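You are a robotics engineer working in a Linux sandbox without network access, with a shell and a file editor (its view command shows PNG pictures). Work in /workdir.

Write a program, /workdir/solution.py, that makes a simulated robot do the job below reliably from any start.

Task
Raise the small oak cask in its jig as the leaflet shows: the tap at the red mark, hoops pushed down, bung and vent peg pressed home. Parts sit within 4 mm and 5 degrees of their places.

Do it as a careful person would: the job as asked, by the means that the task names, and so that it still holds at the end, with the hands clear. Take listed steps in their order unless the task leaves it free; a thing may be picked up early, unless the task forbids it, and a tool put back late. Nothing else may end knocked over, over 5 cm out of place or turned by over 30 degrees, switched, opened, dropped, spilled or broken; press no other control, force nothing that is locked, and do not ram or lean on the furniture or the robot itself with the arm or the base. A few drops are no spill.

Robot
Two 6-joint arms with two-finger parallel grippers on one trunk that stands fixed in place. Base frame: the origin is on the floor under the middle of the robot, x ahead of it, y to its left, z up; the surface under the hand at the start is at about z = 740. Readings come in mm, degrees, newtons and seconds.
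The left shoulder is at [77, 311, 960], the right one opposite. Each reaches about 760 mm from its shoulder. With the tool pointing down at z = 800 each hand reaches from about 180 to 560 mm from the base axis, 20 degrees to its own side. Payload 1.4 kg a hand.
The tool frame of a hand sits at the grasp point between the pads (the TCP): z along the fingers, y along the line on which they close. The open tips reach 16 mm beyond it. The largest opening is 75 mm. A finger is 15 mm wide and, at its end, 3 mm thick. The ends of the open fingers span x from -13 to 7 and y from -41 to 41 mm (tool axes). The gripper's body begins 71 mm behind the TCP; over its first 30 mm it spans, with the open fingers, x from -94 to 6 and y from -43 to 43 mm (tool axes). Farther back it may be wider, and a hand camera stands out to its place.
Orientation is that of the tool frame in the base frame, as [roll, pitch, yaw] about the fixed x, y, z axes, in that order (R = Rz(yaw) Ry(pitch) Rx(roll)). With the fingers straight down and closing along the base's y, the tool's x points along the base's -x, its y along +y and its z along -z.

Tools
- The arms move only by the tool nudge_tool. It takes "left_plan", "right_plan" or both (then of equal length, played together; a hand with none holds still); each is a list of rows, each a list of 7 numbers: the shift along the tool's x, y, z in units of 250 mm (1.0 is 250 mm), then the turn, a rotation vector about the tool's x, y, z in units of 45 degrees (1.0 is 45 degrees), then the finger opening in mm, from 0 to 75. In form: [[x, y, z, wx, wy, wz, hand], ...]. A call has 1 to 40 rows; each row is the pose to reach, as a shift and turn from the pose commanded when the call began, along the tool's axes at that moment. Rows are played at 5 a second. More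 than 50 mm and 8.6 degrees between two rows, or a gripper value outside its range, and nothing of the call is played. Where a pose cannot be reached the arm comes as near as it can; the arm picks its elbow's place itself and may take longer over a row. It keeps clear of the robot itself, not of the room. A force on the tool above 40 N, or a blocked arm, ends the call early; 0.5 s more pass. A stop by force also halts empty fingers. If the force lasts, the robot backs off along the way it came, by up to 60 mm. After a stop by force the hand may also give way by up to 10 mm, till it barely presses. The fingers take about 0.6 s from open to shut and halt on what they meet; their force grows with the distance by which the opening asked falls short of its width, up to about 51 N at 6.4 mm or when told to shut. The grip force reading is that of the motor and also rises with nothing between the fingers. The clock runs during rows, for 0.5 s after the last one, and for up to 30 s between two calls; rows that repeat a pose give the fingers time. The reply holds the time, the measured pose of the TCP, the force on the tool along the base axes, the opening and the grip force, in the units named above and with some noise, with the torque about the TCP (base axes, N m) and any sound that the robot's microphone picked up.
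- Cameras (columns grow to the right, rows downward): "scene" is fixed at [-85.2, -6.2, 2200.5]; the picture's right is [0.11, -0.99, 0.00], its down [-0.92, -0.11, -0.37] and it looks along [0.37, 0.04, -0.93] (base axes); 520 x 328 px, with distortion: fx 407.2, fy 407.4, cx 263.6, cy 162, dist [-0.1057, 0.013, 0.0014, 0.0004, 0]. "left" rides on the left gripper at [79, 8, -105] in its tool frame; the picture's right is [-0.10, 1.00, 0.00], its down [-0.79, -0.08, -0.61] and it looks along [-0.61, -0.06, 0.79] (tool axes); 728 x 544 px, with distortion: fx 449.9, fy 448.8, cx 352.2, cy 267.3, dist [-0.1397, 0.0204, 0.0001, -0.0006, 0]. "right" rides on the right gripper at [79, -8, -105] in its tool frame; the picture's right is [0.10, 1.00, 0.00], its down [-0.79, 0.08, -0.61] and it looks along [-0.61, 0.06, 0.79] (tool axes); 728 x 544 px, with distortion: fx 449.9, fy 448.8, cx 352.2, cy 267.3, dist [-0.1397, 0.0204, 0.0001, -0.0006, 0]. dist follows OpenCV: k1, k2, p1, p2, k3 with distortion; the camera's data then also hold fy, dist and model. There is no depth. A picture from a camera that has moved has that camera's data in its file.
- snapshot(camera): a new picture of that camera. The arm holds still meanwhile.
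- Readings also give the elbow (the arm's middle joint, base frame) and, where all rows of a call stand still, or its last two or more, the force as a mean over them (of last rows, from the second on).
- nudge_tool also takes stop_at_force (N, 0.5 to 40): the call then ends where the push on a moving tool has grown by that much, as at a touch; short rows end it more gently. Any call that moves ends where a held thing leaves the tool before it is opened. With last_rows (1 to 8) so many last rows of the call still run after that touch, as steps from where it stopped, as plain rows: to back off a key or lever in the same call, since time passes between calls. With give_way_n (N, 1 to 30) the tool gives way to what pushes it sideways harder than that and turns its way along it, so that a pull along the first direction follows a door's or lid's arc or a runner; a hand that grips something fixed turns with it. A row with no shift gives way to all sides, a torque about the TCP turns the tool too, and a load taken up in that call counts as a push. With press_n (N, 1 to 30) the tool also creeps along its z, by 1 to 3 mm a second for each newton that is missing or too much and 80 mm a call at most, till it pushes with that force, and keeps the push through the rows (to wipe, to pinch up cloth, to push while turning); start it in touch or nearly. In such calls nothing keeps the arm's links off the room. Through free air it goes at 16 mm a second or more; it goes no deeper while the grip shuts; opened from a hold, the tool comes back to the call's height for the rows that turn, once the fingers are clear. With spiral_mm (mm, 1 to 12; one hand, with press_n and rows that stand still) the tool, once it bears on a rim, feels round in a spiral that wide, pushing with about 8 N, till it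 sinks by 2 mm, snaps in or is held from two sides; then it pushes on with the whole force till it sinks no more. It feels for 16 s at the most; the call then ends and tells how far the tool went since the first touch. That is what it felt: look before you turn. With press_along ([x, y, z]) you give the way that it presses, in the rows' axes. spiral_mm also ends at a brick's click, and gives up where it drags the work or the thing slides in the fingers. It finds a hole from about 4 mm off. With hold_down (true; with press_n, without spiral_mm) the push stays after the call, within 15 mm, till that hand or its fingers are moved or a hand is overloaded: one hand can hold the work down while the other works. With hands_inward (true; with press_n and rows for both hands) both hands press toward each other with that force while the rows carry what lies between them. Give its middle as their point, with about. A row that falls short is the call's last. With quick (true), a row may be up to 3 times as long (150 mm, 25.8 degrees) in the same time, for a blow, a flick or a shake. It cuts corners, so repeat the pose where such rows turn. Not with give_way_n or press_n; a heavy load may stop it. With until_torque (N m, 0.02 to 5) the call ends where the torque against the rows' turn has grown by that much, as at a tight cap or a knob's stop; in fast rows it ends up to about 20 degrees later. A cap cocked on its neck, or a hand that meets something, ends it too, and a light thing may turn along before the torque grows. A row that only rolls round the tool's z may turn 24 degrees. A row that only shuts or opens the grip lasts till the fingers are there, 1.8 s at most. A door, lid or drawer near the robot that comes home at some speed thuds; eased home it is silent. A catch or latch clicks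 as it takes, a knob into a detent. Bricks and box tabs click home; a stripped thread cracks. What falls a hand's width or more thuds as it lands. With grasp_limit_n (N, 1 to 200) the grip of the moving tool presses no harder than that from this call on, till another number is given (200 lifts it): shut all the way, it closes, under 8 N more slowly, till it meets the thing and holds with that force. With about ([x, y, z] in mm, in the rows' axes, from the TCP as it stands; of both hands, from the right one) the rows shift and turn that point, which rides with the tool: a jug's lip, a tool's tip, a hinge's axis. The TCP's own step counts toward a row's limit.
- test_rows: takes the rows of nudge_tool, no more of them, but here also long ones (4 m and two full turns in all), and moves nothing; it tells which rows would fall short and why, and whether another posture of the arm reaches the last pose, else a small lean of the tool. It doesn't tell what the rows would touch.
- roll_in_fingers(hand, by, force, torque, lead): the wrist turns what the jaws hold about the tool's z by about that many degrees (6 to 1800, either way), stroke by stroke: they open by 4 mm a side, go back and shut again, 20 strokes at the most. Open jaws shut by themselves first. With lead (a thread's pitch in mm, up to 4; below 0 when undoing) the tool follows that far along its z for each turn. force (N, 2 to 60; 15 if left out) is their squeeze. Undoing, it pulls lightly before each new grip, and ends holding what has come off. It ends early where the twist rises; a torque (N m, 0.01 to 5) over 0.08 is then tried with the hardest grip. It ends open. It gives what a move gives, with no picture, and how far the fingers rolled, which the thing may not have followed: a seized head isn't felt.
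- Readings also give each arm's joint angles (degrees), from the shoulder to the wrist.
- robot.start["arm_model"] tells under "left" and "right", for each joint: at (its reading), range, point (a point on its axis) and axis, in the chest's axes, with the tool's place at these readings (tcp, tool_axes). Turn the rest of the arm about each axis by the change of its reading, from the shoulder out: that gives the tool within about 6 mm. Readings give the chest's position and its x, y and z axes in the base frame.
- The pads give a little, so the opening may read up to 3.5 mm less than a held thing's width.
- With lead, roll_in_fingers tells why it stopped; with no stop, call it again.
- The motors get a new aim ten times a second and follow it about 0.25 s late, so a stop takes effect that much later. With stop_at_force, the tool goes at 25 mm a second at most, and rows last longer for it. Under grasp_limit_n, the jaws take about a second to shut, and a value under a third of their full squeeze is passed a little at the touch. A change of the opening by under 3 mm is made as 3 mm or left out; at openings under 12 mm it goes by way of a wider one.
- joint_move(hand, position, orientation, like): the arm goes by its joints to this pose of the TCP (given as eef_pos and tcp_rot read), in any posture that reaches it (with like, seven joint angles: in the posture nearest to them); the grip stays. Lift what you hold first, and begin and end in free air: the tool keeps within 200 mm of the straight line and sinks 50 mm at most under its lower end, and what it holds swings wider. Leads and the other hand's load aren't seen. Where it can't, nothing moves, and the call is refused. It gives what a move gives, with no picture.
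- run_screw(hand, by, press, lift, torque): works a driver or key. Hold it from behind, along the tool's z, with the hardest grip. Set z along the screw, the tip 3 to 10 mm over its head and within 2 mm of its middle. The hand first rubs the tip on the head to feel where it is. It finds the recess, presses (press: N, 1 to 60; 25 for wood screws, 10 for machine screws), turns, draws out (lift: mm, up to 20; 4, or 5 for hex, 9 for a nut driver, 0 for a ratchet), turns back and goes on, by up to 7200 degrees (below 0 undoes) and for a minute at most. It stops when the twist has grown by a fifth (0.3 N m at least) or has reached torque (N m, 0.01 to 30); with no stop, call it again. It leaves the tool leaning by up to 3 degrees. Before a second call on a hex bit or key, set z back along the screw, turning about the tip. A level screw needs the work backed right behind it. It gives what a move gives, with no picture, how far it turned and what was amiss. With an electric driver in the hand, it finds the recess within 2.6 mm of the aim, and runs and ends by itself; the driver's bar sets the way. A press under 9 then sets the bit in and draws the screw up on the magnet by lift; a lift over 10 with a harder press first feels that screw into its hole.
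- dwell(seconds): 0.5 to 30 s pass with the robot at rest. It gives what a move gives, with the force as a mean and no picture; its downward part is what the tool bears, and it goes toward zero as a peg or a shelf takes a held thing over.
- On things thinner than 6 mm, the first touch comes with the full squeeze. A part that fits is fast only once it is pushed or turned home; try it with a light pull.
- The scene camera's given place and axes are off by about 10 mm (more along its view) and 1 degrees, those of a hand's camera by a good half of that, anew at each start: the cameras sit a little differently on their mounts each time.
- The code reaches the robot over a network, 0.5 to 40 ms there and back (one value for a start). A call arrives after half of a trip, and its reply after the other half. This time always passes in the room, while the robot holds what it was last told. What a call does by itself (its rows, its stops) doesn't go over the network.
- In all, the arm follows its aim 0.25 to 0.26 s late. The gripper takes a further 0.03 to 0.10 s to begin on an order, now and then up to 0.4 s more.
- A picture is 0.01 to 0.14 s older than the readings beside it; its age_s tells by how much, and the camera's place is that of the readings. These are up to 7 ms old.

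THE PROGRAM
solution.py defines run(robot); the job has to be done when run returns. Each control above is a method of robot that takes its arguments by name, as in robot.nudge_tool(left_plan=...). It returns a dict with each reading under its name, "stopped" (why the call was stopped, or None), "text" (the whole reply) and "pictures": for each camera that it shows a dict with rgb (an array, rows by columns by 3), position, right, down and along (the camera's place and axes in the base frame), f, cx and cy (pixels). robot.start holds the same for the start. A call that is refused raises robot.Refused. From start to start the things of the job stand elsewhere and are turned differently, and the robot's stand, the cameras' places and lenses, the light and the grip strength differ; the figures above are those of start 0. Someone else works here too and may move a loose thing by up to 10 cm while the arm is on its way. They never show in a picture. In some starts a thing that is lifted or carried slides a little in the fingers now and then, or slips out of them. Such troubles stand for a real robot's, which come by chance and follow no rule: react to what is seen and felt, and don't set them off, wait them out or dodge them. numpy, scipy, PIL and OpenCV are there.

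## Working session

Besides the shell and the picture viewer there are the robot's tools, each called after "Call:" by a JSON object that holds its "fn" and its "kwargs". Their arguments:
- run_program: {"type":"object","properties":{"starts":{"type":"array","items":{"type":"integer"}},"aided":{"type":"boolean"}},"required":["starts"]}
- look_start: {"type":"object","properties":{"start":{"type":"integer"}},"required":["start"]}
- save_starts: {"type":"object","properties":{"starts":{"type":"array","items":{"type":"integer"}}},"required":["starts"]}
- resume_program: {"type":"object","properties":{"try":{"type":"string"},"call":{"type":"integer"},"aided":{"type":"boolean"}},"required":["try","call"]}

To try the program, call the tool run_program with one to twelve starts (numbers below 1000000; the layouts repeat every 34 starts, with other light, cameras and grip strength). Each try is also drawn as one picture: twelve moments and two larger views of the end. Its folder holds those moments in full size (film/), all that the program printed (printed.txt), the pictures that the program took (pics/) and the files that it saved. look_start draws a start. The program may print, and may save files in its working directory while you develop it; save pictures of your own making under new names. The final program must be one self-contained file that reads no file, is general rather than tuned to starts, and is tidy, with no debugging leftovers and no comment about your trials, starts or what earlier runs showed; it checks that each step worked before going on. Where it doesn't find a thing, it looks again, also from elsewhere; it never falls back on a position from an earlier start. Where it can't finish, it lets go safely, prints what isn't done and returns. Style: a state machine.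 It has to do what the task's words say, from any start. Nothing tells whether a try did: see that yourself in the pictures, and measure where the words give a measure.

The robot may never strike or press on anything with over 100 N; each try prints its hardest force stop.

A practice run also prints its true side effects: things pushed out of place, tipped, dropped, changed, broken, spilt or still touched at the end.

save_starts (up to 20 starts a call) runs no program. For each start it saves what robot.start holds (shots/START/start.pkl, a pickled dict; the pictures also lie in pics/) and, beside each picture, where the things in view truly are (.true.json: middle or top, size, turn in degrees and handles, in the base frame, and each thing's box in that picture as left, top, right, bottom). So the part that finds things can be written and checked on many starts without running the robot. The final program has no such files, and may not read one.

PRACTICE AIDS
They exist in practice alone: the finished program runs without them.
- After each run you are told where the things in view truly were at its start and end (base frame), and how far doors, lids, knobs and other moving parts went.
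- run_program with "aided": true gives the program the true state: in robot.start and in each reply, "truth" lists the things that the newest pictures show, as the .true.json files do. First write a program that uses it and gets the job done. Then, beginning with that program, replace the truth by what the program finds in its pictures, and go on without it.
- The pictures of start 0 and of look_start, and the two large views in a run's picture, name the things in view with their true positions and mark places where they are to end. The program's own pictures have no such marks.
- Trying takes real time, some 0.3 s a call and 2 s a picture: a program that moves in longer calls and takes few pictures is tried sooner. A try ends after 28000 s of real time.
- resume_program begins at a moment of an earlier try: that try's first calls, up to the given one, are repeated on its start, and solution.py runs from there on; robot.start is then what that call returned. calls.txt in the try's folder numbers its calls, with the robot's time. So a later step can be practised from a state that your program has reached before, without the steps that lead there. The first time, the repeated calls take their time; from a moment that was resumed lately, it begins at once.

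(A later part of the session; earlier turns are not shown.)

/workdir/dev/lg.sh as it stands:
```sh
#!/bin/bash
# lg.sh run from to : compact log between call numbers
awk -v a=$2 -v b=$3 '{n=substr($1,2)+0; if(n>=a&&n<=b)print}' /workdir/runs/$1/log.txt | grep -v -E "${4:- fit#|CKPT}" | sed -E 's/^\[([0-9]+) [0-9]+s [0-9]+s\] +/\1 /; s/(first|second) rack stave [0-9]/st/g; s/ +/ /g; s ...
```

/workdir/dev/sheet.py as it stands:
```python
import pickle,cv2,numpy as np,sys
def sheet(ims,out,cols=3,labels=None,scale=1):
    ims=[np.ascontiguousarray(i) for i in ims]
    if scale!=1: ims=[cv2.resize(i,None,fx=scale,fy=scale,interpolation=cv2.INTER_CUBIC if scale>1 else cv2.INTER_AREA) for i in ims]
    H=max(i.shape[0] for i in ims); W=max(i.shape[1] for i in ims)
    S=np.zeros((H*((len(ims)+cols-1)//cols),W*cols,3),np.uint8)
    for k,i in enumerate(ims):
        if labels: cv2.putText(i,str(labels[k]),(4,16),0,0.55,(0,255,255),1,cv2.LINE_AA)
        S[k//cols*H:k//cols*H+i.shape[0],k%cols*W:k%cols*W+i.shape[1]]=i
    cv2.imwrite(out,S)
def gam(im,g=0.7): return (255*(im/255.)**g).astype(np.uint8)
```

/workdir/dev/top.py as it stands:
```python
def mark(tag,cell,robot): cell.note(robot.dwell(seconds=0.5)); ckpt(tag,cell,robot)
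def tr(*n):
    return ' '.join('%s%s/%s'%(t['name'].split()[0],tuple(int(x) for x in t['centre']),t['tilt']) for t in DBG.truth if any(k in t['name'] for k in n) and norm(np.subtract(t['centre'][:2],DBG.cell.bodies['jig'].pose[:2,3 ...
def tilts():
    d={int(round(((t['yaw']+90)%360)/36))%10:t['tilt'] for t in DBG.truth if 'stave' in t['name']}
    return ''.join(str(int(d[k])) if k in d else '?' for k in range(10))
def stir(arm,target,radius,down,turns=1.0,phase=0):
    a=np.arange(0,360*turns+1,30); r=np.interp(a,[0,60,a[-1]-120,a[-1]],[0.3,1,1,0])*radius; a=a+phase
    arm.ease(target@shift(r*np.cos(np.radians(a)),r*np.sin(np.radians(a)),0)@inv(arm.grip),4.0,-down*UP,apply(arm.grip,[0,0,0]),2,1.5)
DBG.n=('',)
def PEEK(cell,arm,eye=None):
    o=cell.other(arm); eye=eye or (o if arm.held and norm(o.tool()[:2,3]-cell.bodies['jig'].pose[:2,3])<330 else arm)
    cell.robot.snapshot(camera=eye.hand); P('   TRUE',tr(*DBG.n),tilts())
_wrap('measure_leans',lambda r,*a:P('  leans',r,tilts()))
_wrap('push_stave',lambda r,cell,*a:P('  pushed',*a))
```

Call:
{"fn": "run_program", "kwargs": {"starts": [13,9,6], "aided": true}}

```text
start 13: the program ran to its end; ended at 2426 s after 1150 calls; force stops 0; side effects: none; picture: runs/045_start13/film.png
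truly, at the start (base frame, mm): tap stave middle [313.0, -14.0, 821.0], turned -68.0 degrees; oak stave middle [345.0, -57.0, 821.0], turned -68.0 degrees; oak stave middle [364.0, -105.0, 821.0], turned -68.0 degrees; oak stave middle [384.0, -153.0, 821.0], turned -68.0 degrees; oak stave middle [403.0, -202.0, 821.0], turned -68.0 degrees; oak stave middle [315.0, 477.0, 821.0], turned -64.0 degrees; oak stave middle [338.0, 430.0, 821.0], turned -64.0 degrees; oak stave middle [362.0, 384.0, 821.0], turned -64.0 degrees; oak stave middle [383.0, 337.0, 821.0], turned -64.0 degrees; oak stave middle [406.0, 290.0, 821.0], turned -64.0 degrees; iron hoop middle [629.0, 256.0, 750.0], turned -89.0 degrees; iron hoop middle [597.0, 479.0, 750.0], turned -82.0 degrees; copper hoop middle [611.0, -272.0, 748.0], turned -105.0 degrees; cask bottom middle [638.0, 22.0, 751.0], turned -95.0 degrees; cask head middle [620.0, -110.0, 750.0], turned -90.0 degrees; rubber bung middle [388.0, -300.0, 761.0], turned -111.0 degrees
truly, at the end (base frame, mm): tap stave middle [415.0, 91.0, 830.0], turned -91.0 degrees; oak stave middle [551.0, 90.0, 830.0], turned 89.0 degrees; oak stave middle [470.0, 32.0, 830.0], turned -19.0 degrees; oak stave middle [509.0, 31.0, 830.0], turned 18.0 degrees; oak stave middle [540.0, 54.0, 830.0], turned 55.0 degrees; oak stave middle [540.0, 126.0, 830.0], turned 126.0 degrees; oak stave middle [509.0, 149.0, 830.0], turned 163.0 degrees; oak stave middle [471.0, 148.0, 830.0], turned -162.0 degrees; oak stave middle [440.0, 126.0, 830.0], turned -126.0 degrees; oak stave middle [440.0, 55.0, 830.0], turned -55.0 degrees; iron hoop middle [490.0, 90.0, 765.0], turned -114.0 degrees; iron hoop middle [490.0, 89.0, 895.0], turned -131.0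 degrees; copper hoop middle [490.0, 90.0, 855.0], turned -43.0 degrees; cask bottom middle [490.0, 90.0, 780.0], turned -90.0 degrees; cask head middle [524.0, -320.0, 750.0], turned -63.0 degrees; rubber bung middle [524.0, -320.0, 762.0], turned -1.0 degrees
Giving up: the peg cannot be brought within reach. Not in place: peg.
END left 1 clock 2426.5

start 9: the program ran to its end; ended at 2769 s after 1319 calls; force stops 0; side effects: none; picture: runs/045_start9/film.png
truly, at the start (base frame, mm): tap stave middle [472.0, -117.0, 821.0], turned -102.0 degrees; oak stave middle [475.0, -170.0, 821.0], turned -102.0 degrees; oak stave middle [464.0, -221.0, 821.0], turned -102.0 degrees; oak stave middle [454.0, -272.0, 821.0], turned -102.0 degrees; oak stave middle [443.0, -323.0, 821.0], turned -102.0 degrees; oak stave middle [438.0, 466.0, 821.0], turned -95.0 degrees; oak stave middle [433.0, 414.0, 821.0], turned -95.0 degrees; oak stave middle [430.0, 362.0, 821.0], turned -95.0 degrees; oak stave middle [425.0, 310.0, 821.0], turned -95.0 degrees; oak stave middle [420.0, 259.0, 821.0], turned -95.0 degrees; iron hoop middle [616.0, 297.0, 750.0], turned -118.0 degrees; iron hoop middle [633.0, 496.0, 750.0], turned -56.0 degrees; copper hoop middle [716.0, -269.0, 748.0], turned -99.0 degrees; cask bottom middle [640.0, 76.0, 751.0], turned -71.0 degrees; cask head middle [638.0, -88.0, 750.0], turned -77.0 degrees; rubber bung middle [569.0, -423.0, 761.0], turned -86.0 degrees
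truly, at the end (base frame, mm): tap stave middle [415.0, 92.0, 830.0], turned -89.0 degrees; oak stave middle [441.0, 127.0, 830.0], turned -127.0 degrees; oak stave middle [471.0, 149.0, 830.0], turned -163.0 degrees; oak stave middle [539.0, 54.0, 830.0], turned 54.0 degrees; oak stave middle [508.0, 32.0, 830.0], turned 18.0 degrees; oak stave middle [509.0, 149.0, 830.0], turned 160.0 degrees; oak stave middle [539.0, 127.0, 830.0], turned 125.0 degrees; oak stave middle [439.0, 56.0, 830.0], turned -54.0 degrees; oak stave middle [551.0, 91.0, 830.0], turned 90.0 degrees; oak stave middle [470.0, 33.0, 830.0], turned -19.0 degrees; iron hoop middle [490.0, 90.0, 765.0], turned -170.0 degrees; iron hoop middle [490.0, 91.0, 895.0], turned -110.0 degrees; copper hoop middle [490.0, 91.0, 855.0], turned -31.0 degrees; cask bottom middle [490.0, 90.0, 780.0], turned -90.0 degrees; cask head middle [380.0, -55.0, 750.0], turned -27.0 degrees; rubber bung middle [381.0, -54.0, 763.0], turned -7.0 degrees
Giving up: the peg cannot be found. Not in place: peg.
END left 1 clock 2768.8

start 6: the program ran to its end; ended at 2609 s after 1207 calls; force stops 0; side effects: none; picture: runs/045_start6/film.png
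truly, at the start (base frame, mm): tap stave middle [444.0, -46.0, 821.0], turned -112.0 degrees; oak stave middle [438.0, -99.0, 821.0], turned -112.0 degrees; oak stave middle [419.0, -148.0, 821.0], turned -112.0 degrees; oak stave middle [400.0, -196.0, 821.0], turned -112.0 degrees; oak stave middle [380.0, -244.0, 821.0], turned -112.0 degrees; oak stave middle [378.0, 449.0, 821.0], turned -80.0 degrees; oak stave middle [387.0, 398.0, 821.0], turned -80.0 degrees; oak stave middle [397.0, 347.0, 821.0], turned -80.0 degrees; oak stave middle [405.0, 295.0, 821.0], turned -80.0 degrees; oak stave middle [414.0, 244.0, 821.0], turned -80.0 degrees; iron hoop middle [671.0, 297.0, 750.0], turned -92.0 degrees; iron hoop middle [647.0, 472.0, 750.0], turned -79.0 degrees; copper hoop middle [761.0, -291.0, 748.0], turned -64.0 degrees; cask bottom middle [687.0, 49.0, 751.0], turned -90.0 degrees; cask head middle [680.0, -96.0, 750.0], turned -80.0 degrees; rubber bung middle [521.0, -414.0, 761.0], turned -112.0 degrees
truly, at the end (base frame, mm): tap stave middle [464.0, 89.0, 830.0], turned -90.0 degrees; oak stave middle [601.0, 90.0, 830.0], turned 89.0 degrees; oak stave middle [559.0, 31.0, 830.0], turned 20.0 degrees; oak stave middle [489.0, 125.0, 830.0], turned -126.0 degrees; oak stave middle [521.0, 148.0, 830.0], turned -162.0 degrees; oak stave middle [559.0, 148.0, 830.0], turned 161.0 degrees; oak stave middle [589.0, 125.0, 830.0], turned 127.0 degrees; oak stave middle [521.0, 32.0, 830.0], turned -18.0 degrees; oak stave middle [589.0, 54.0, 830.0], turned 55.0 degrees; oak stave middle [490.0, 53.0, 830.0], turned -54.0 degrees; iron hoop middle [540.0, 90.0, 765.0], turned -103.0 degrees; iron hoop middle [539.0, 89.0, 895.0], turned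 -118.0 degrees; copper hoop middle [539.0, 89.0, 855.0], turned 2.0 degrees; cask bottom middle [540.0, 90.0, 780.0], turned -90.0 degrees; cask head middle [478.0, -341.0, 761.0], turned -42.0 degrees; rubber bung middle [476.0, -339.0, 772.0], turned -29.0 degrees
Giving up: the right arm was stopped in row 12 (right hand): the arm was blocked; the commanded pose is now the measured one. Not in place: bung, peg.
END left 2 clock 2608.9
```

```bash
ls /workdir/runs | tail -4
```

```text
044_start4
045_start13
045_start6
045_start9
```

```bash
cd /workdir; for r in 045_start13 045_start9 045_start6; do echo == $r; grep -E "STATE|DONE|TROUBLE|END" runs/$r/log.txt | sed -E 's/(first|second) rack stave [0-9]/st/g' | cut -c1-150 | grep -v "STATE fetch st" | head -60; done
```

```text
== 045_start13
[0 0s 0s] STATE survey
[61 149s 14s] STATE fetch first iron hoop left pinch  lean 10 from None slot 
[90 206s 16s] DONE first iron hoop jig ('iron hoop', array([ 3., -0.,  0.]), -114.0, 0) ----------
[90 206s 16s] STATE arrange
[105 238s 16s] DONE bottom None ('cask bottom', array([ 2.,  1., -2.]), -122.0, 0) ----------
[105 238s 16s] STATE fetch bottom right pinch  lean 45 from None slot 
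[138 304s 18s] DONE bottom jig ('cask bottom', array([3., 1., 0.]), -90.0, 0) ----------
[173 379s 22s] DONE st jig ('tap stave', array([ 4., -0.,  0.]), -89.0, 1) 1---------
[207 452s 28s] DONE st jig ('oak stave', array([ 5.,  0., -0.]), -126.0, 2) 5--------2
[300 656s 38s] TROUBLE place 1 Trouble('the st has not gone into the groove')
[300 656s 38s] STATE recover
[352 742s 42s] TROUBLE place 2 Trouble('the st has not gone into the groove')
[352 742s 42s] STATE recover
[399 824s 46s] TROUBLE place 3 Trouble('the st has not gone into the groove')
[399 824s 46s] STATE recover
[406 845s 46s] STATE search
[426 908s 64s] DONE st None ('oak stave', array([ 3., -0., -2.]), 177.0, 91) 5---------
[426 908s 66s] STATE hand_over
[487 1040s 72s] DONE st jig ('oak stave', array([2., 1., 0.]), 18.0, 4) 5--4------
[528 1123s 77s] DONE st jig ('oak stave', array([2., 0., 0.]), 89.0, 3) 2----3----
[561 1187s 81s] DONE st jig ('oak stave', array([ 3.,  0., -0.]), 53.0, 5) 3---55----
[595 1263s 86s] DONE st jig ('oak stave', array([3., 1., 1.]), 126.0, 5) 2---455---
[631 1343s 93s] DONE st jig ('oak stave', array([ 5.,  1., -1.]), -127.0, 2) 2---345--2
[671 1414s 98s] DONE st jig ('oak stave', array([ 8., -1.,  0.]), -162.0, 0) 2---345-03
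[707 1481s 103s] DONE st jig ('oak stave', array([4., 1., 0.]), 162.0, 0) 2---345001
[743 1554s 106s] DONE st jig ('oak stave', array([-1., -1., -0.]), 18.0, 0) 2--0554000
[777 1618s 110s] DONE st jig ('oak stave', array([ 3.,  1., -0.]), -53.0, 2) 22-0433000
[813 1680s 114s] DONE st jig ('oak stave', array([ 3.,  2., -0.]), -18.0, 0) 1000212000
[827 1716s 116s] STATE fetch copper hoop right pinch  lean 40 from None slot 
[830 1724s 116s] TROUBLE fetch 1 Trouble('the copper hoop is not where it was')
[830 1724s 116s] STATE recover
[830 1724s 116s] STATE search
[850 1770s 119s] DONE copper hoop None ('copper hoop', array([ 6.,  5., -0.]), -105.0, 0) 4000201000
[865 1809s 121s] STATE fetch copper hoop right pinch  lean 35 from None slot 
[906 1895s 124s] DONE copper hoop jig ('copper hoop', array([3., 1., 0.]), -44.0, 0) 0000110000
[906 1895s 124s] STATE fetch second iron hoop left pinch  lean 10 from None slot 
[943 1978s 131s] DONE second iron hoop jig ('iron hoop', array([2., 1., 0.]), -131.0, 0) 0000000001
[943 1978s 131s] STATE fetch head right pinch  lean 40 from None slot 
[984 2058s 139s] DONE head jig ('cask head', array([ 3.,  3., -0.]), -70.0, 0) 0000000000
[984 2058s 139s] STATE fetch bung right pinch  lean 40 from None slot 
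[1032 2147s 142s] DONE bung jig ('rubber bung', array([2., 1., 1.]), -8.0, 3) 0000000000
[1032 2147s 142s] STATE fetch peg right pinch  lean 40 from None slot 
[1071 2229s 145s] TROUBLE place 1 Trouble('the right arm was stopped in row 13 (right hand): the arm was blocked; the commanded pose is now the measur
[1071 2229s 145s] STATE recover
[1072 2231s 145s] TROUBLE place 2 Trouble('the peg cannot be set down as it is held')
[1072 2231s 145s] STATE recover
[1072 2231s 145s] TROUBLE place 3 Trouble('the peg cannot be set down as it is held')
[1072 2231s 145s] STATE recover
[1077 2246s 146s] TROUBLE recover 4 Trouble('the right arm was stopped in row 10 (right hand): the arm was blocked; the commanded pose is now the meas
[1077 2246s 146s] STATE recover
[1078 2248s 146s] TROUBLE place 5 Trouble('the peg cannot be set down as it is held')
[1078 2248s 146s] STATE recover
[1078 2248s 146s] TROUBLE place 6 Trouble('the peg cannot be set down as it is held')
[1078 2248s 146s] STATE recover
[1084 2266s 146s] STATE search
[1124 2351s 154s] DONE peg None None 0000100000
[1124 2351s 154s] STATE arrange
[1134 2387s 156s] STATE search
[1148 2423s 158s] DONE peg None None 0000100000
[1148 2423s 158s] STATE arrange
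== 045_start9
[0 0s 0s] STATE survey
[61 147s 15s] STATE fetch first iron hoop left pinch  lean 5 from None slot 
[72 172s 15s] TROUBLE fetch 1 Trouble('the first iron hoop has slipped out of the fingers')
[72 172s 15s] STATE recover
[74 175s 15s] STATE search
[88 208s 17s] DONE first iron hoop None ('iron hoop', array([  3., -18.,  -1.]), -124.0, 0) ----------
[88 208s 17s] STATE fetch first iron hoop left pinch  lean 10 from None slot 
[117 264s 19s] DONE first iron hoop jig ('iron hoop', array([  0., -12.,   0.]), -147.0, 0) ----------
[117 264s 19s] STATE fetch bottom left pinch  lean 45 from None slot 
[119 275s 19s] TROUBLE fetch 1 Trouble('the left arm was stopped in row 9 (left hand): the arm was blocked (hand on something outside); the commanded 
[119 275s 19s] STATE recover
[120 277s 19s] STATE search
[135 322s 24s] DONE bottom None ('cask bottom', array([ -2., -14.,   1.]), -71.0, 0) ----------
[135 322s 24s] STATE fetch bottom left pinch  lean 45 from None slot 
[163 374s 26s] DONE bottom jig ('cask bottom', array([ -0., -11.,   0.]), -90.0, 0) ----------
[198 446s 29s] DONE st jig ('tap stave', array([ -1., -10.,  -1.]), -89.0, 5) 5---------
[233 527s 35s] DONE st jig ('oak stave', array([ -1., -11.,  -0.]), 90.0, 1) 2----1----
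[299 671s 51s] DONE st jig ('oak stave', array([ -1., -10.,   0.]), -20.0, 0) 5-0--0----
[333 745s 56s] DONE st jig ('oak stave', array([ -1., -13.,  -1.]), 53.0, 0) 3---00----
[369 822s 61s] DONE st jig ('oak stave', array([  1., -10.,  -0.]), 126.0, 1) 2---041---
[402 894s 66s] DONE st jig ('oak stave', array([ -3., -11.,  -0.]), 17.0, 0) 5--0000---
[437 970s 71s] DONE st jig ('oak stave', array([ -0., -12.,  -1.]), 162.0, 1) 5--00001--
[472 1043s 75s] DONE st jig ('oak stave', array([  1., -10.,  -0.]), -54.0, 0) 50-00001--
[507 1106s 79s] DONE st jig ('oak stave', array([  0., -10.,  -0.]), -18.0, 2) 50220001--
[541 1181s 84s] DONE st jig ('oak stave', array([  1., -11.,  -0.]), -163.0, 4) 502000024-
[579 1250s 88s] DONE st jig ('oak stave', array([  1., -10.,   0.]), -127.0, 2) 6030000242
[604 1314s 92s] STATE fetch copper hoop right pinch  lean 45 from None slot 
[618 1342s 93s] TROUBLE fetch 1 Trouble('the fingers have missed the copper hoop')
[618 1342s 93s] STATE recover
[618 1342s 93s] STATE search
[632 1380s 95s] DONE copper hoop None ('copper hoop', array([ -5., -10.,  -2.]), -98.0, 0) 6030000244
[653 1436s 98s] STATE fetch copper hoop right pinch  lean 45 from None slot 
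[692 1519s 101s] DONE copper hoop jig ('copper hoop', array([  0., -11.,   0.]), -28.0, 0) 0000100000
[692 1519s 102s] STATE fetch second iron hoop left pinch  lean 15 from None slot 
[728 1596s 109s] DONE second iron hoop jig ('iron hoop', array([ -1., -11.,   0.]), -105.0, 0) 0000000001
[728 1596s 109s] STATE fetch head right pinch  lean 40 from None slot 
[767 1673s 117s] DONE head jig ('cask head', array([ -1., -11.,  -0.]), -71.0, 1) 0000000000
[767 1673s 117s] STATE fetch bung right pinch  lean 45 from None slot 
[813 1757s 121s] DONE bung jig ('rubber bung', array([ -1., -11.,   0.]), -50.0, 1) 0000000000
[813 1757s 121s] STATE fetch peg right pinch  lean 45 from None slot 
[853 1838s 124s] TROUBLE place 1 Trouble('the right arm was stopped in row 13 (right hand): the arm was blocked; the commanded pose is now the measure
[853 1838s 124s] STATE recover
[920 1966s 130s] TROUBLE place 2 Trouble('the right arm was stopped in row 13 (right hand): the arm was blocked; the commanded pose is now the measure
[920 1966s 130s] STATE recover
[1014 2148s 138s] TROUBLE place 3 Trouble('the peg has not found its hole')
[1014 2148s 138s] STATE recover
[1021 2169s 138s] STATE search
[1041 2226s 142s] DONE peg None None 0000000000
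[1041 2226s 142s] STATE arrange
[1050 2256s 145s] STATE search
[1139 2427s 157s] TROUBLE search 5 Trouble('the peg cannot be found')
[1139 2427s 157s] STATE recover
[1139 2427s 157s] STATE search
[1228 2596s 170s] TROUBLE search 6 Trouble('the peg cannot be found')
[1228 2596s 170s] STATE recover
[1228 2596s 170s] STATE search
[1317 2763s 182s] TROUBLE search 7 Trouble('the peg cannot be found')
[1317 2763s 182s] STATE give_up
[1317 2763s 182s] STATE finish
[1319 2768s 182s] END ['peg']
== 045_start6
[0 0s 0s] STATE survey
[61 143s 16s] STATE fetch first iron hoop left pinch  lean 35 from None slot 
[88 195s 17s] DONE first iron hoop jig ('iron hoop', array([-7., -1.,  0.]), -101.0, 0) ----------
[88 195s 17s] STATE arrange
[97 225s 17s] STATE search
[118 281s 25s] DONE bottom None ('cask bottom', array([-6., -3., -0.]), -98.0, 0) ----------
[118 281s 25s] STATE arrange
[133 317s 26s] DONE bottom None ('cask bottom', array([-6., -2., -5.]), -39.0, 0) ----------
[133 317s 26s] STATE fetch bottom left pinch  lean 40 from None slot 
[144 338s 26s] TROUBLE fetch 3 Trouble('the bottom has slipped out of the fingers')
[144 338s 26s] STATE recover
[146 341s 26s] STATE search
[166 392s 34s] DONE bottom None ('cask bottom', array([-6., -3., -0.]), -39.0, 0) ----------
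[166 392s 34s] STATE fetch bottom left pinch  lean 40 from None slot 
[200 460s 35s] DONE bottom jig ('cask bottom', array([-7., -2.,  0.]), -90.0, 0) ----------
[234 533s 39s] DONE st jig ('tap stave', array([-7., -2., -0.]), -88.0, 3) 3---------
[246 570s 43s] TROUBLE fetch 1 Trouble('the st has slipped out of the fingers')
[246 570s 43s] STATE recover
[248 573s 43s] STATE search
[263 626s 61s] DONE st second rack ('oak stave', array([-5., -2., -1.]), -111.0, 2) 3---------
[303 709s 68s] DONE st jig ('oak stave', array([-8., -3.,  0.]), 17.0, 4) 1--4------
[344 799s 72s] DONE st jig ('oak stave', array([-7., -2.,  0.]), 53.0, 3) 1---3-----
[383 880s 77s] DONE st jig ('oak stave', array([-7., -3., -0.]), 88.0, 0) 0----0----
[419 960s 82s] DONE st jig ('oak stave', array([-8., -3.,  0.]), 128.0, 2) 0----02---
[456 1039s 87s] DONE st jig ('oak stave', array([-7., -2., -0.]), -19.0, 4) 2-4--01---
[527 1187s 94s] TROUBLE place 1 Trouble('the st has not gone into the groove')
[527 1187s 94s] STATE recover
[550 1222s 96s] DONE st jig ('oak stave', array([-6., -3., -0.]), 54.0, 2) 2---200---
[587 1299s 100s] DONE st jig ('oak stave', array([-7., -2.,  0.]), 162.0, 0) 2---0230--
[624 1380s 104s] DONE st jig ('oak stave', array([-5., -2.,  0.]), 18.0, 0) 2--00300--
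[663 1455s 109s] DONE st jig ('oak stave', array([-6., -0., -0.]), -19.0, 0) 3-050300--
[702 1530s 113s] DONE st jig ('oak stave', array([-6.,  3., -4.]), -54.0, 0) 30040200--
[744 1625s 117s] DONE st jig ('oak stave', array([-7., -4., -0.]), -161.0, 0) 400002050-
[782 1698s 121s] DONE st jig ('oak stave', array([-6., -3., -0.]), -126.0, 4) 0000020404
[797 1742s 124s] STATE arrange
[807 1775s 124s] STATE search
[827 1824s 127s] DONE copper hoop None ('copper hoop', array([-9., -3., -3.]), -67.0, 0) 4000000004
[830 1830s 127s] STATE fetch copper hoop right pinch  lean 45 from None slot 
[870 1910s 130s] DONE copper hoop jig ('copper hoop', array([-7., -2.,  0.]), 3.0, 0) 0001000000
[870 1910s 130s] STATE fetch second iron hoop left pinch  lean 35 from None slot 
[908 1991s 136s] DONE second iron hoop jig ('iron hoop', array([-8., -0.,  0.]), -118.0, 0) 0001000120
[908 1991s 136s] STATE fetch head right pinch  lean 45 from None slot 
[945 2056s 143s] DONE head jig ('cask head', array([-7., -0., -0.]), -67.0, 1) 1000000111
[945 2056s 144s] STATE fetch bung right pinch  lean 50 from None slot 
[984 2139s 147s] TROUBLE place 1 Trouble('the right arm was stopped in row 12 (right hand): the arm was blocked; the commanded pose is now the measure
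[984 2139s 147s] STATE recover
[1012 2191s 149s] TROUBLE place 2 Trouble('the right arm was stopped in row 12 (right hand): the arm was blocked; the commanded pose is now the measur
[1012 2191s 149s] STATE recover
[1085 2343s 156s] TROUBLE place 3 Trouble('the right arm was stopped in row 12 (right hand): the arm was blocked (hand on something outside); the comm
[1085 2343s 156s] STATE recover
[1086 2345s 156s] TROUBLE recover 4 Trouble('the bung cannot be set down as it is held')
[1086 2345s 156s] STATE recover
[1099 2367s 159s] TROUBLE place 5 Trouble('the bung is not seen in the fingers')
[1099 2367s 159s] STATE recover
[1128 2424s 162s] TROUBLE place 6 Trouble('the right arm was stopped in row 12 (right hand): the arm was blocked (hand on something outside); the comm
[1128 2424s 162s] STATE recover
[1135 2446s 162s] STATE search
[1155 2481s 169s] DONE bung None ('rubber bung', array([-10.,   4.,   7.]), -54.0, 1) 0000000001
[1155 2481s 169s] STATE fetch bung right pinch  lean 50 from None slot 
[1199 2580s 172s] TROUBLE place 7 Trouble('the right arm was stopped in row 12 (right hand): the arm was blocked; the commanded pose is now the measur
```

```bash
cd /workdir; dev/lg.sh 045_start13 984 1086 " fit#|CKPT" 210; echo; dev/lg.sh 045_start6 945 990 " fit#|CKPT" 210
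```

```text
984 DONE head jig ('cask head', array([3., 3., -0.]), -70.0, 0) 0000000000
984 STATE fetch bung right pinch lean 40 from None slot 
987 locate bung True
990 locate bung True
993 reached bung right lean 40 skew 0 err [-2.5 -2.3 -0.5]
996 picked bung right w 23.40 q [12.4 14. 120.8 28.2 35.4 67.3]
997 watch from [-217.4 72.1 114.2]
1001 locate bung True [2.8 -2.1 204.] [0.2 0.6] 79.70
1003 steer [1.5 -1.6 -2.3]
1007 locate bung True [-1.4 3. 184.2] [0. 0.6] 80.10
1010 steer [0.3 -0.3 -1.7]
1014 locate bung True [0.9 -0.3 177.7] [-0.2 0.] 79.90
1017 steer [-0.5 0.3 1.]
1018 bear [-0. -0. -0.8] -> [-1. -1.4 170.9] [0.6 0.2] 80.00 w 28.70
1019 bear [-0. -0. -4.] -> [-2.1 -2.6 168.] [0.9 0.5] 80.10 w 28.70
1022 REPLY nudge_tool None ['heard: snap']
1023 bear [-0. -0. -0.5] -> [0.3 -0.4 161.4] [0. 0.1] 80.10 w 28.30
1031 locate bung True [-1. 0. 162.8] [-1.4 -1.2] -0.00
1032 DONE bung jig ('rubber bung', array([2., 1., 1.]), -8.0, 3) 0000000000
1032 STATE fetch peg right pinch lean 40 from None slot 
1035 locate peg True
1038 locate peg True
1041 reached peg right lean 40 skew 0 err [1.2 0.3 -0.4]
1044 picked peg right w 12.20 q [-12.2 13.2 120.9 11.9 -27.4 -38.6]
1045 watch from [-217.6 72.3 99.2]
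1049 locate peg True [1.5 5.1 218.9] [-4.6 -3.8] -10.10
1051 steer [-0.7 -0.9 -3.4]
1055 locate peg True [-1.3 -3.2 198.] [-0.8 -0.5] -10.20
1058 steer [0.9 -2.8 -2.2]
1062 locate peg True [-2.4 -5.4 191.9] [0.4 1.1] -10.20
1065 steer [0.1 -0.5 -6.7]
1066 bear [-0. -0. -0.8] -> [-0.4 -0.8 184.8] [0.5 0.3] -9.80 w 12.20
1067 bear [-0. -0. -4.] -> [-2.3 -1.3 182.9] [0.6 0.5] -9.90 w 12.20
1071 REPLY nudge_tool stopped in row 13 (right hand): the arm was blocked; the commanded pose is now the measured one ['heard: snap']
1071 TROUBLE place 1 Trouble('the right arm was stopped in row 13 (right hand): the arm was blocked; the commanded pose is now the measured one')
1071 STATE recover
1072 TROUBLE place 2 Trouble('the peg cannot be set down as it is held')
1072 STATE recover
1072 TROUBLE place 3 Trouble('the peg cannot be set down as it is held')
1072 STATE recover
1073 REPLY nudge_tool None ["right hand out of reach, approached as far as the arm can: row 4 (row 4: the arm can't take that pose from this posture; short by 13.0 mm and 1.0 degrees)"]
1075 REPLY nudge_tool None ["right hand out of reach, approached as far as the arm can: row 1 (row 1: the arm can't take that pose from this posture; short by 39.0 mm and 1.0 degrees)"]
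1077 REPLY nudge_tool stopped in row 10 (right hand): the arm was blocked; the commanded pose is now the measured one []
1077 TROUBLE recover 4 Trouble('the right arm was stopped in row 10 (right hand): the arm was blocked; the commanded pose is now the measured one')
1077 STATE recover
1078 TROUBLE place 5 Trouble('the peg cannot be set down as it is held')
1078 STATE recover
1078 TROUBLE place 6 Trouble('the peg cannot be set down as it is held')
1078 STATE recover
1084 STATE search

945 DONE head jig ('cask head', array([-7., -0., -0.]), -67.0, 1) 1000000111
945 STATE fetch bung right pinch lean 50 from None slot 
948 locate bung True
952 locate bung True
955 reached bung right lean 50 skew 0 err [0.8 0.6 -3.1]
958 picked bung right w 24.10 q [-12.3 31.2 109.4 -9.5 7. 10.7]
959 watch from [-110.9 196.5 118.6]
963 locate bung True [-0.9 -5.3 207.3] [0.4 1.3] 40.00
965 steer [-1.8 2.5 -2.9]
969 locate bung True [-3.7 3.3 183.4] [-1.5 -2.2] 39.70
970 steer [-0. 0.7 0.2]
974 locate bung True [-1. 0.8 179.5] [-0.4 -0.1] 40.20
977 steer [-1.5 0. 2.5]
978 bear [-0. -0. -0.8] -> [-0.9 -0.2 172.9] [0.3 0.1] 40.20 w 28.70
980 bear [-0. -0. -4.] -> [-1.9 0.1 167.9] [0.2 0.5] 39.90 w 28.70
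984 REPLY nudge_tool stopped in row 12 (right hand): the arm was blocked; the commanded pose is now the measured one ['heard: snap']
984 TROUBLE place 1 Trouble('the right arm was stopped in row 12 (right hand): the arm was blocked; the commanded pose is now the measured one')
984 STATE recover
986 watch from [-110.9 196.4 118.7]
990 locate bung True [-8.7 -7.8 183.9] [2.9 2.9] 39.90
```

```bash
cd /workdir; sed -n '1020,1032p;1064,1073p' runs/045_start13/calls.txt | cut -c1-330; cat dev/top.py | grep -n -i -A22 "def press_plug" | head -60
```

```text
1020 2128.2 s nudge_tool
1021 2131.5 s nudge_tool
1022 2136.1 s nudge_tool
1023 2138.0 s nudge_tool
1024 2140.0 s nudge_tool
1025 2141.1 s nudge_tool
1026 2142.7 s nudge_tool
1027 2144.1 s nudge_tool
1028 2145.1 s dwell
1029 2145.1 s snapshot
1030 2146.2 s dwell
1031 2146.2 s snapshot
1032 2147.8 s dwell
1064 2211.6 s nudge_tool
1065 2214.4 s nudge_tool
1066 2216.3 s nudge_tool
1067 2218.1 s nudge_tool
1068 2219.0 s nudge_tool
1069 2222.4 s nudge_tool
1070 2226.9 s nudge_tool
1071 2229.9 s nudge_tool
1072 2231.7 s nudge_tool
1073 2233.4 s nudge_tool
```

```bash
cd /workdir; grep -E "STATE fetch" runs/045_start13/log.txt | sed -E 's/(first|second) rack stave [0-9]/st/g' | cut -c1-100 | sed -n 3,18p; dev/lg.sh 045_start13 207 330 " fit#|CKPT" 130
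```

```text
[138 304s 19s] STATE fetch st left pinch 0 lean 10 from None slot 0
[173 379s 24s] STATE fetch st left pinch 0 lean 15 from None slot 9
[207 452s 30s] STATE fetch st left pinch 0 lean 50 from 9 slot 5
[441 949s 68s] STATE fetch st right pinch 0 lean 30 from None slot 3
[487 1040s 74s] STATE fetch st right pinch 0 lean 60 from 3 slot 5
[528 1123s 79s] STATE fetch st right pinch 0 lean 40 from None slot 4
[561 1187s 83s] STATE fetch st left pinch 0 lean 25 from None slot 6
[595 1263s 88s] STATE fetch st left pinch 0 lean 0 from None slot 9
[631 1343s 94s] STATE fetch st left pinch 0 lean 10 from None slot 8
[671 1414s 99s] STATE fetch st left pinch 0 lean 20 from None slot 7
[707 1481s 103s] STATE fetch st left pinch 0 lean 35 from None slot 3
[743 1554s 107s] STATE fetch st left pinch 0 lean 15 from None slot 1
[777 1618s 111s] STATE fetch st left pinch 0 lean 30 from None slot 2
[827 1716s 116s] STATE fetch copper hoop right pinch  lean 40 from None slot 
[865 1809s 121s] STATE fetch copper hoop right pinch  lean 35 from None slot 
[906 1895s 124s] STATE fetch second iron hoop left pinch  lean 10 from None slot 
207 DONE st jig ('oak stave', array([5., 0., -0.]), -126.0, 2) 5--------2
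207 STATE fetch st left pinch 0 lean 50 from 9 slot 5
213 locate st True 9 [1.3 0.7 0.8] [-0.1 1.6 -2.9]
216 locate st True 9 [0.8 2. 0.9] [-1. 2. -3.8]
217 reached st left lean 50 skew 0 err [0.3 1.1 0.9]
220 picked st left w 6.30 q [-40.3 27.2 76.2 73. -48.1 -94.8]
224 watch from [-153.9 -50.5 191.7]
228 locate st True 4 [4.5 17.8 32.6] [-5.8 -0.8 33.]
230 steer [2.2 -3.5 3.2]
232 locate st True 5 [8. -2.2 30.6] [0.1 -0.2 -0.7]
234 steer [2. -1.1 3.]
236 locate st True 5 [7.3 -0.7 30.5] [0.1 -0. -0.4]
237 bear [0. 0. -1.2] -> 5 [9.7 -2.5 29.1] [-0.7 -0.7 -0.] w 4.50
238 bear [-0.5 0. -1.6] -> 5 [7.2 -3.4 29.4] [-1. -1.3 0.] w 4.50
239 bear [-0.9 0. -1.6] -> 5 [3.6 -3.2 28.5] [-1.1 -1.2 -0.2] w 4.50
240 bear [-0.3 0. -3.] -> 5 [4.8 -3.1 28.6] [-1.1 -1.1 -0.1] w 4.50
241 bear [-1.4 0. -1.6] -> 5 [2.1 -3.7 29.] [-1.4 -0.6 -0.2] w 4.50
242 bear [-0.3 0. -3.] -> 5 [3.7 -3. 28.2] [-1.2 -1. -0.2] w 4.50
243 bear [-1.4 0. -2.] -> 5 [1.3 -4.7 28.6] [-1. -0.7 0.3] w 4.50
244 bear [-0.3 0. -4.] -> 5 [4.2 -3.8 28.5] [-0.7 -0.7 0.2] w 4.50
247 steer [2.5 -3. 3.5]
249 locate st True 5 [5.9 -1.5 29.1] [-0.1 0.4 -0.7]
250 bear [0. 0. -1.2] -> 5 [9.2 -4.1 28.] [-1.3 -0.7 0.1] w 4.50
251 bear [-0.5 0. -1.6] -> 5 [5.3 -4.7 28.2] [-1.3 -1.1 -0.1] w 4.50
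252 bear [-0.9 0. -1.6] -> 5 [3.1 -4.5 28.6] [-1. -0.7 -0.] w 4.50
253 bear [-0.3 0. -3.] -> 5 [3.8 -3.7 28.2] [-1. -0.9 -0.1] w 4.50
254 bear [-1.4 0. -1.6] -> 5 [-2. -4.4 28.2] [-1.3 0.1 -0.2] w 4.50
255 bear [-0.3 0. -3.] -> 5 [0.3 -3.1 27.9] [-1. -0.3 -0.3] w 4.50
256 bear [-1.4 0. -2.] -> 5 [-2.2 -5. 28.2] [-0.9 0.2 0.3] w 4.50
257 bear [-0.3 0. -4.] -> 5 [-0.9 -3.9 27.3] [-0.8 -0.2 0.3] w 4.50
260 steer [2.5 1.1 2.7]
262 locate st True 5 [6.6 4.4 29.1] [2.2 0.3 0.]
264 steer [0.7 4. -3.7]
266 locate st True 5 [8.7 4.2 23.6] [0.5 -0.5 -0.3]
268 steer [2.1 1. -1.4]
270 locate st True 5 [8.5 0.7 26.4] [0.3 -0.1 -0.2]
271 bear [0. 0. -1.2] -> 5 [8.4 1.2 17.5] [0.2 -0.4 -0.1] w 4.50
272 bear [0.1 0. -1.] -> 5 [8.7 1.2 16.5] [0. -1.6 -0.] w 4.50
275 steer [1.8 1.1 -1.3]
277 locate st True 5 [8.3 2. 24.6] [0.6 -0.4 -0.]
279 steer [2.5 -0.2 -2.5]
281 locate st True 5 [8.8 0.7 23.4] [0.1 -0.3 -0.2]
282 bear [0. 0. -1.2] -> 5 [8. 2.5 16.6] [0.5 -0.3 0.] w 4.50
283 bear [0.1 0. -1.] -> 5 [8.4 1.1 15.3] [0.2 -1.3 0.3] w 4.50
286 steer [-3.4 -2.4 1.8]
288 locate st True 5 [0.7 -0.6 28.9] [0.5 1.3 -0.1]
290 steer [-3.9 -0.9 1.5]
292 locate st True 5 [1. -2.3 29.] [-0.1 0.8 -0.6]
294 steer [1.2 1.3 -3.6]
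296 locate st True 5 [8.6 2.1 23.3] [0.7 -0.4 -0.]
297 bear [0. 0. -1.2] -> 5 [8.7 2.6 16.2] [0.6 -0.6 -0.] w 4.50
298 bear [0.1 0. -1.] -> 5 [10.4 1. 15.7] [-0. -1.2 0.3] w 4.50
300 TROUBLE place 1 Trouble('the st has not gone into the groove')
300 STATE recover
302 watch from [-154.8 -50. 191.7]
306 locate st True 5 [5. 5.5 29.4] [2. 0.8 -1.7]
307 steer [-0.9 0.4 -0.5]
309 locate st True 5 [6.9 1.4 26.8] [0.3 -0.3 -0.]
310 bear [0. 0. -1.2] -> 5 [7.3 2.6 16.3] [0.6 -0.1 0.] w 4.50
311 bear [0.1 0. -1.] -> 5 [8.6 0.6 15.8] [-0.2 -0.9 0.2] w 4.50
314 steer [1.1 1.3 -2.5]
316 locate st True 5 [7.9 3.1 24.2] [0.8 -0.3 0.3]
317 steer [1.6 0.4 -0.5]
319 locate st True 5 [7.4 0.9 26.5] [0.3 -0.2 0.2]
320 bear [0. 0. -1.2] -> 5 [7.6 1.4 16.5] [0.4 0. -0.] w 4.50
321 bear [0.1 0. -1.] -> 5 [8.1 1.1 15.8] [0.1 -1.2 0.1] w 4.50
324 steer [-2.2 -1.2 2.9]
326 locate st True 5 [1.9 -2. 28.9] [-0.2 0.8 -0.4]
328 steer [0.4 0.7 -1.]
330 locate st True 5 [7.6 3.1 26.6] [0.8 -0.1 0.4]
```

```bash
cd /workdir; cat dev/show.py; echo; dev/lg.sh 045_start13 827 876 "CKPT" 170 | grep -v "bear\|steer" | head -30; echo; dev/lg.sh 045_start9 117 150 "CKPT" 200 | head -24; echo; dev/lg.sh 045_start9 604 668 "CKPT" 170 | head -40
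```

```text
from off import *
r=Run(sys.argv[1]); ks=[]
for a in sys.argv[2:]:
    if a.startswith('-'): continue
    ks+=list(range(int(a.split(':')[0]),int(a.split(':')[1]))) if ':' in a else [int(a)]
o=dict(a[1:].split('=') for a in sys.argv[2:] if a.startswith('-'))
sc=float(o.get('s',1)); crop=tuple(map(int,o['c'].split(','))) if 'c' in o else None
ims=[im[:int(440*sc)] if not crop else im for k in ks for im in r.show(k,sc,crop,not o.get('b'))]
sheet(ims,'/workdir/pics/a.png',int(o.get('n',2)),None,float(o.get('z',1)))

827 fit#340 align ['827_left'] jig 0.82/0.81/15 [-0.4 1.9 0.2 0.1 0.1 -0.2]
827 leans [4.2 0.6 0.8 1.2 2.8 0. 0. 0. 0.4 0.6] 4000201000
827 STATE fetch copper hoop right pinch lean 40 from None slot 
830 fit#341 locate ['830_right'] copper hoop 0.03/0.14/72 [-2.2 -4.5 -0.1 -0. 0. -0.1]
830 fit#342 locate ['830_right'] copper hoop 0.50/0.30/62 [-13.4 -62.8 0.2 -2.3 4.8 -10.8]
830 locate copper hoop False
830 TROUBLE fetch 1 Trouble('the copper hoop is not where it was')
830 STATE recover
830 STATE search
843 recognise True 3 8 [572.9 -341.1 747.4] tilt 1.34 z [-0. 0. 1.] x [1. -0. 0.] ('copper hoop', array([5., 5., 1.]), -105.0, 0)
844 watch from [-117.6 -126. 150.3]
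847 watch from [-146.2 95.9 127.]
849 recognise True 5 1 [572.1 -340.8 748.1] tilt 0.76 z [0. 0. 1.] x [1. -0. -0.] ('copper hoop', array([6., 5., -0.]), -105.0, 0)
850 DONE copper hoop None ('copper hoop', array([6., 5., -0.]), -105.0, 0) 4000201000
851 watch from [-116.4 145.3 210.]
853 fit#352 align ['853_left'] jig 0.92/0.79/41 first iron hoop 0.63/0.00/12 bottom 0.47/0.40/10 [0.5 1.2 -0.9 0.2 0.5 0.2]
853 leans [3.4 0. 0.8 1.4 2.6 0.8 1.6 0. 0. 0.] 4000201000
857 fit#353 align ['857_left'] jig 0.71/0.00/8 st 0.69/0.62/19 st 0.76/0.59/7 st 0.80/0.73/14 st 0.70/0.71/33 st 0.67/0.66/14 st 0.61/0.65/5 st 0.59/0.68/5 st 0.56/0.69/5
862 pushed 0 42 66 0.70
863 watch from [-122.4 128.3 181.3]
865 fit#354 align ['865_left'] jig 0.81/0.84/14 first iron hoop 0.17/0.00/4 [-2. 0.9 0.7 0.2 -0. -0.4]
865 leans [4.6 1. 1.4 1.6 1.2 0. 0. 0. 0.4 0.8] 4000002000
865 STATE fetch copper hoop right pinch lean 35 from None slot 
868 fit#355 locate ['868_right'] copper hoop 0.97/0.44/71 [-1.4 -2.1 0.2 -0.1 0.5 0.2]
868 locate copper hoop True
871 fit#356 locate ['871_right'] copper hoop 0.97/0.51/73 [0. -0. -0.2 0.1 -0. -0.]
871 locate copper hoop True
873 reached copper hoop right lean 35 skew 0 err [0.1 -0. -0.6]
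876 picked copper hoop right w 1.40 q [-11.7 38.2 88.7 15.7 4. 6.7]

117 DONE first iron hoop jig ('iron hoop', array([0., -12., 0.]), -147.0, 0) ----------
117 STATE fetch bottom left pinch lean 45 from None slot 
119 REPLY nudge_tool stopped in row 9 (left hand): the arm was blocked (hand on something outside); the commanded pose is now the measured one []
119 TROUBLE fetch 1 Trouble('the left arm was stopped in row 9 (left hand): the arm was blocked (hand on something outside); the commanded pose is now the measured one')
119 STATE recover
120 STATE search
134 recognise True 3 24 [641.9 89.7 750.3] tilt 0.40 z [-0. -0. 1.] x [-0.3 0.9 -0.] ('cask bottom', array([-2., -14., 1.]), -71.0, 0)
135 DONE bottom None ('cask bottom', array([-2., -14., 1.]), -71.0, 0) ----------
135 STATE fetch bottom left pinch lean 45 from None slot 
138 fit#89 locate ['138_left'] bottom 0.96/0.77/51 [-0.4 3.1 3.1 0.2 -0.1 0.7]
138 locate bottom True
142 fit#90 locate ['142_left'] bottom 0.95/0.74/51 [0.7 -0.3 0.1 0.1 0. -0.2]
142 locate bottom True
143 reached bottom left lean 45 skew 0 err [0.1 -0.9 0.6]
146 picked bottom left w 15.00 q [-10.2 68.1 34.3 49.4 41.7 48.8]
148 fit#91 locate ['148_left'] bottom 0.90/0.80/41 [0.9 0.3 -0.3 0.2 0.3 0.3]
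148 locate bottom True

604 fit#238 align ['604_left'] jig 0.95/0.00/52 bottom 0.65/0.85/45 [0.3 -0.7 0.4 -0.3 0.2 -0.2]
604 leans [5.4 0.4 2.2 0.2 0.6 0. 0.6 2. 4.6 4.2] 6030000244
604 STATE fetch copper hoop right pinch lean 45 from None slot 
607 fit#239 locate ['607_right'] copper hoop 0.96/0.31/79 [-0.6 0.6 3.5 -0.3 0.6 0.3]
607 locate copper hoop True
610 fit#240 locate ['610_right'] copper hoop 0.96/0.30/84 [-0.2 -2.3 0.3 0. 0. -0.3]
610 locate copper hoop True
613 reached copper hoop right lean 45 skew 0 err [0.9 -0.1 2.6]
618 TROUBLE fetch 1 Trouble('the fingers have missed the copper hoop')
618 STATE recover
618 STATE search
631 recognise True 3 8 [720.8 -256.8 749.7] tilt 0.74 z [-0. 0. 1.] x [1. -0. 0.] ('copper hoop', array([-5., -10., -2.]), -98.0, 0)
632 DONE copper hoop None ('copper hoop', array([-5., -10., -2.]), -98.0, 0) 6030000244
633 watch from [-108.6 138.1 199.6]
635 fit#249 align ['635_left'] jig 0.87/0.84/33 first iron hoop 0.56/0.00/16 bottom 0.34/0.74/17 [1.3 0.5 0.6 0.1 0.1 -0.2]
635 leans [4.6 0.2 3.4 0. 1. 1. 0.8 1.6 3.4 3.4] 6030000244
639 fit#250 align ['639_right'] jig 0.94/0.52/36 st 0.70/0.67/7 st 0.57/0.31/14 st 0.76/0.77/10 st 0.04/0.61/21 st 0.70/0.58/10 st 0.36/0.70/6 first iron hoop 0.04/0.00/6
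643 pushed 2 79.50 63 0.20
646 fit#251 align ['646_left'] jig 0.95/0.68/35 st 0.60/0.56/10 st 0.73/0.59/9 st 0.65/0.73/10 st 0.12/0.37/8 st 0.62/0.57/15 st 0.75/0.77/7 bottom 0.20/0.74/17 [3.5 -1.5
650 pushed 8 79.50 63 0.20
651 watch from [-92.3 -115.4 232.7]
653 fit#252 align ['653_right'] jig 0.95/0.67/36 first iron hoop 0.56/0.00/12 bottom 0.47/0.80/20 [-0.1 1.1 -0.7 -0. -0.1 0.1]
653 leans [5.8 0.4 2.8 0. 0.2 0.4 0.8 2.4 4.8 4.4] 6030000244
653 STATE fetch copper hoop right pinch lean 45 from None slot 
656 fit#253 locate ['656_right'] copper hoop 0.97/0.35/81 [-0.6 -0.5 1.5 0.1 0.8 0.2]
656 locate copper hoop True
659 fit#254 locate ['659_right'] copper hoop 0.96/0.42/78 [0.1 1.3 0.3 0. -0. 0.1]
659 locate copper hoop True
660 reached copper hoop right lean 45 skew 0 err [-0.5 0.8 1.5]
663 picked copper hoop right w 1.50 q [0.1 65.3 43.4 30. 14. 16.6]
666 watch from [-196. 80.4 146.5]
```

```bash
cd /workdir; cat dev/off.py dev/ck.py dev/core.py; for r in 045_start13 045_start9 045_start6; do grep -E "bear \[ *0\. +0\. +-1.2\]" runs/$r/log.txt | sed -E 's/.*-> //; s/ +/ /g; s/\[ /[/g' | awk '{print $1,$2,$3,$4}' | tr '\n' ';'; echo; done
```

```text
from core import *
import glob,os,json,re
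SH={k:v for k,v in list(globals().items()) if isinstance(v,Shape)}
def unsh(s):
    if isinstance(s,str): return SH[s]
    o=Shape(); o.planes,o.kinds,o.tubes,o.edges=s[1:5]; o._cover(s[5]); return o
class Run:
    def __init__(s,name):
        s.dir=glob.glob('/workdir/runs/%s*'%name)[0] if not os.path.isdir('/workdir/runs/'+name) else '/workdir/runs/'+name
        D=pickle.load(open(s.dir+'/fits.pkl','rb')); s.fits,s.log=D[:2]
        s.files=sorted([f for f in glob.glob(s.dir+'/pics/*.png') if not os.path.basename(f).startswith('000')],key=lambda f:int(os.path.basename(f).split('_')[0]))
        s.snaps=[int(l.split()[0]) for l in open(s.dir+'/calls.txt') if 'snapshot' in l]
        ks=[v[0]['k'] for r in s.fits for v in r['views'] if 'k' in v[0]]; s.skip=len(s.files)-1-max(ks) if ks and 'RESUME' in open(s.dir+('/log.txt' if os.path.exists(s.dir+'/log.txt') else '/printed.txt')).read(300) else 0
        if len(D)>2: s.skip=len(s.files)-D[2]
        s.start=int(s.dir.split('start')[-1].split('_')[0])
    def rgb(s,meta):
        n,c=meta['id'].split('_'); n=int(n)
        f=s.dir+'/pics/000_%s.png'%c if n==0 else s.files[meta['k']+s.skip if 'k' in meta else s.snaps.index(n)]
        return cv2.imread(f)[:,:,::-1].copy()
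    def view(s,meta,at,hand): 
        v=View(dict(meta,rgb=s.rgb(meta)),at,hand); v.meta=meta; return v
    def survey(s):
        V,jig,cal=s.log[0]; st=pickle.load(open('/workdir/shots/%d/start.pkl'%(s.start%34),'rb')); cell=Cell(SimpleNamespace(start=st))
        for h,a in cell.arms.items(): a.calibration.values,a.calibration.sightings,a.calibration.mounts=cal[h]
        cell.add('jig',JIG,jig); out=[]
        for meta,at,hand,q,bl in V:
            v=s.view(meta,at,hand); v.q=q; v.fingers=hand_shape(75); v.blockers=[Body(n,unsh(x),p) for n,x,p in bl]; v.cover(cell.own_hand(v)); out.append(v)
        return cell,out
    def show(s,k,scale=1,crop=None,after=True):
        r=s.fits[k]; B=[Body(n,unsh(x),p1 if after else p0) for n,x,p0,p1 in r['B']]; out=[]
        for (meta,at,hand,sc),at1 in zip(r['views'],r['after']):
            v=s.view(meta,at1 if after else at,hand); im=overlay(v,[B[i] for i in r['bodies']],[B[i] for i in sc],scale,crop)
            cv2.putText(im:=np.ascontiguousarray(im),'#%d %s'%(k,meta['id']),(4,34),0,0.55,(0,255,255),1,cv2.LINE_AA); out.append(im)
        return out
from off import *
import io
def load(run,n):
    G={k:v for k,v in vars(sys.modules['core']).items()}
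    class U(pickle.Unpickler):
        def persistent_load(s,k): return SimpleNamespace(start=None) if k=='ROBOT' else (list(PINCHES.values())[int(k[3:])] if k.startswith('PIN') else G[k])
        def find_class(s,m,n): return G[n] if m=='<run_path>' else super().find_class(m,n)
    return U(io.BytesIO(pickle.load(open(f'/workdir/runs/{run}/ckpt_{n:04d}.pkl','rb'))[2])).load()
"""dev: load the source parts into this namespace"""
import glob as _g, os as _o, pickle, sys, time
for _f in sorted(_g.glob('/workdir/dev/src/*.py')):
    if not _o.path.basename(_f).startswith('99'): exec(compile(open(_f).read(),_f,'exec'))
np.set_printoptions(precision=2,suppress=True,linewidth=220)
sys.path.insert(0,'/workdir/dev')
from sheet import sheet, gam
def overlay(view,bodies,scene,scale=1,crop=None,g=0.7,meas=True):
    im=gam(view.rgb[:,:,::-1],g); im=cv2.resize(im,None,fx=scale,fy=scale,interpolation=cv2.INTER_CUBIC); P=[]
    for b in bodies:
        e=expect(view,b,scene)
        if len(e.points)<2: continue
        measure(e,5); w=shares(e.offset,e.strength,1.2).sum(1); P.append(e.pixels)
        for p,ww,f in zip(e.pixels,w,e.firm):
            c=((0,255,0) if f else (255,200,0)) if ww>0.5 else ((255,0,255) if f else (0,0,255))
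            cv2.circle(im,tuple((((p+0.5)*scale-0.5)*16).round().astype(int)),int(12*max(1,scale/2)),c,-1,cv2.LINE_AA,4)
    if crop and P:
        c=(np.concatenate(P).min(0)+np.concatenate(P).max(0))/2*scale
        x0=int(np.clip(c[0]-crop[0]/2,0,max(0,im.shape[1]-crop[0]))); y0=int(np.clip(c[1]-crop[1]/2,0,max(0,im.shape[0]-crop[1])))
        im=im[y0:y0+crop[1],x0:x0+crop[0]]
    return im
0 [5. -1.2 20.7];9 [6.8 0.4 20.5];5 [9.7 -2.5 29.1];5 [9.2 -4.1 28.;5 [8.4 1.2 17.5];5 [8. 2.5 16.6];5 [8.7 2.6 16.2];5 [7.3 2.6 16.3];5 [7.6 1.4 16.5];5 [8.4 2.5 16.4];5 [7.8 1.8 15.9];5 [7.8 3. 17.6];5 [6.1 3.3 15.7];5 [7.3 2.5 16.6];5 [8.1 3.5 18.3];5 [7. 2.1 16.7];5 [6.9 -0.4 17.6];3 [5. 3.6 20.6];5 [6.1 2.5 21.5];4 [8.7 -0. 20.9];6 [7.4 0.8 19.5];9 [5. 0.3 21.;8 [4.9 -2.5 20.6];7 [6.7 -1.1 21.2];3 [7.5 1.4 20.6];1 [5.7 -0.7 20.8];2 [5. 1.4 20.7];
0 [3.5 -1.3 20.5];5 [8.4 1.7 21.;2 [1.1 1.8 25.4];2 [4. 1.8 25.1];2 [4.2 1.8 24.5];4 [7. 3.7 23.2];6 [8.3 1.8 19.8];3 [5.2 2.7 20.4];7 [8.4 -0.9 21.4];1 [4. 0. 19.8];2 [4.5 -1.8 21.3];8 [6.5 1.2 19.9];9 [5.3 -2.3 20.2];
0 [4.3 -1.7 20.6];3 [6.3 -0.5 20.9];4 [6.6 -2.4 20.4];5 [7. -0.4 21.2];6 [6.6 1.5 20.3];2 [3.5 -2. 21.3];4 [5. -6.1 13.;4 [5. -4.7 16.2];4 [5.8 -0.9 16.3];4 [5.4 -1.8 17.;4 [4.8 -3.7 16.7];4 [7.4 1.7 21.7];7 [8.2 -4.5 23.7];3 [6.7 -0.7 21.1];2 [6.5 2.1 21.1];1 [3.6 0.9 21.3];8 [8.5 -2.7 20.4];9 [6.9 -1.1 20.5];
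```

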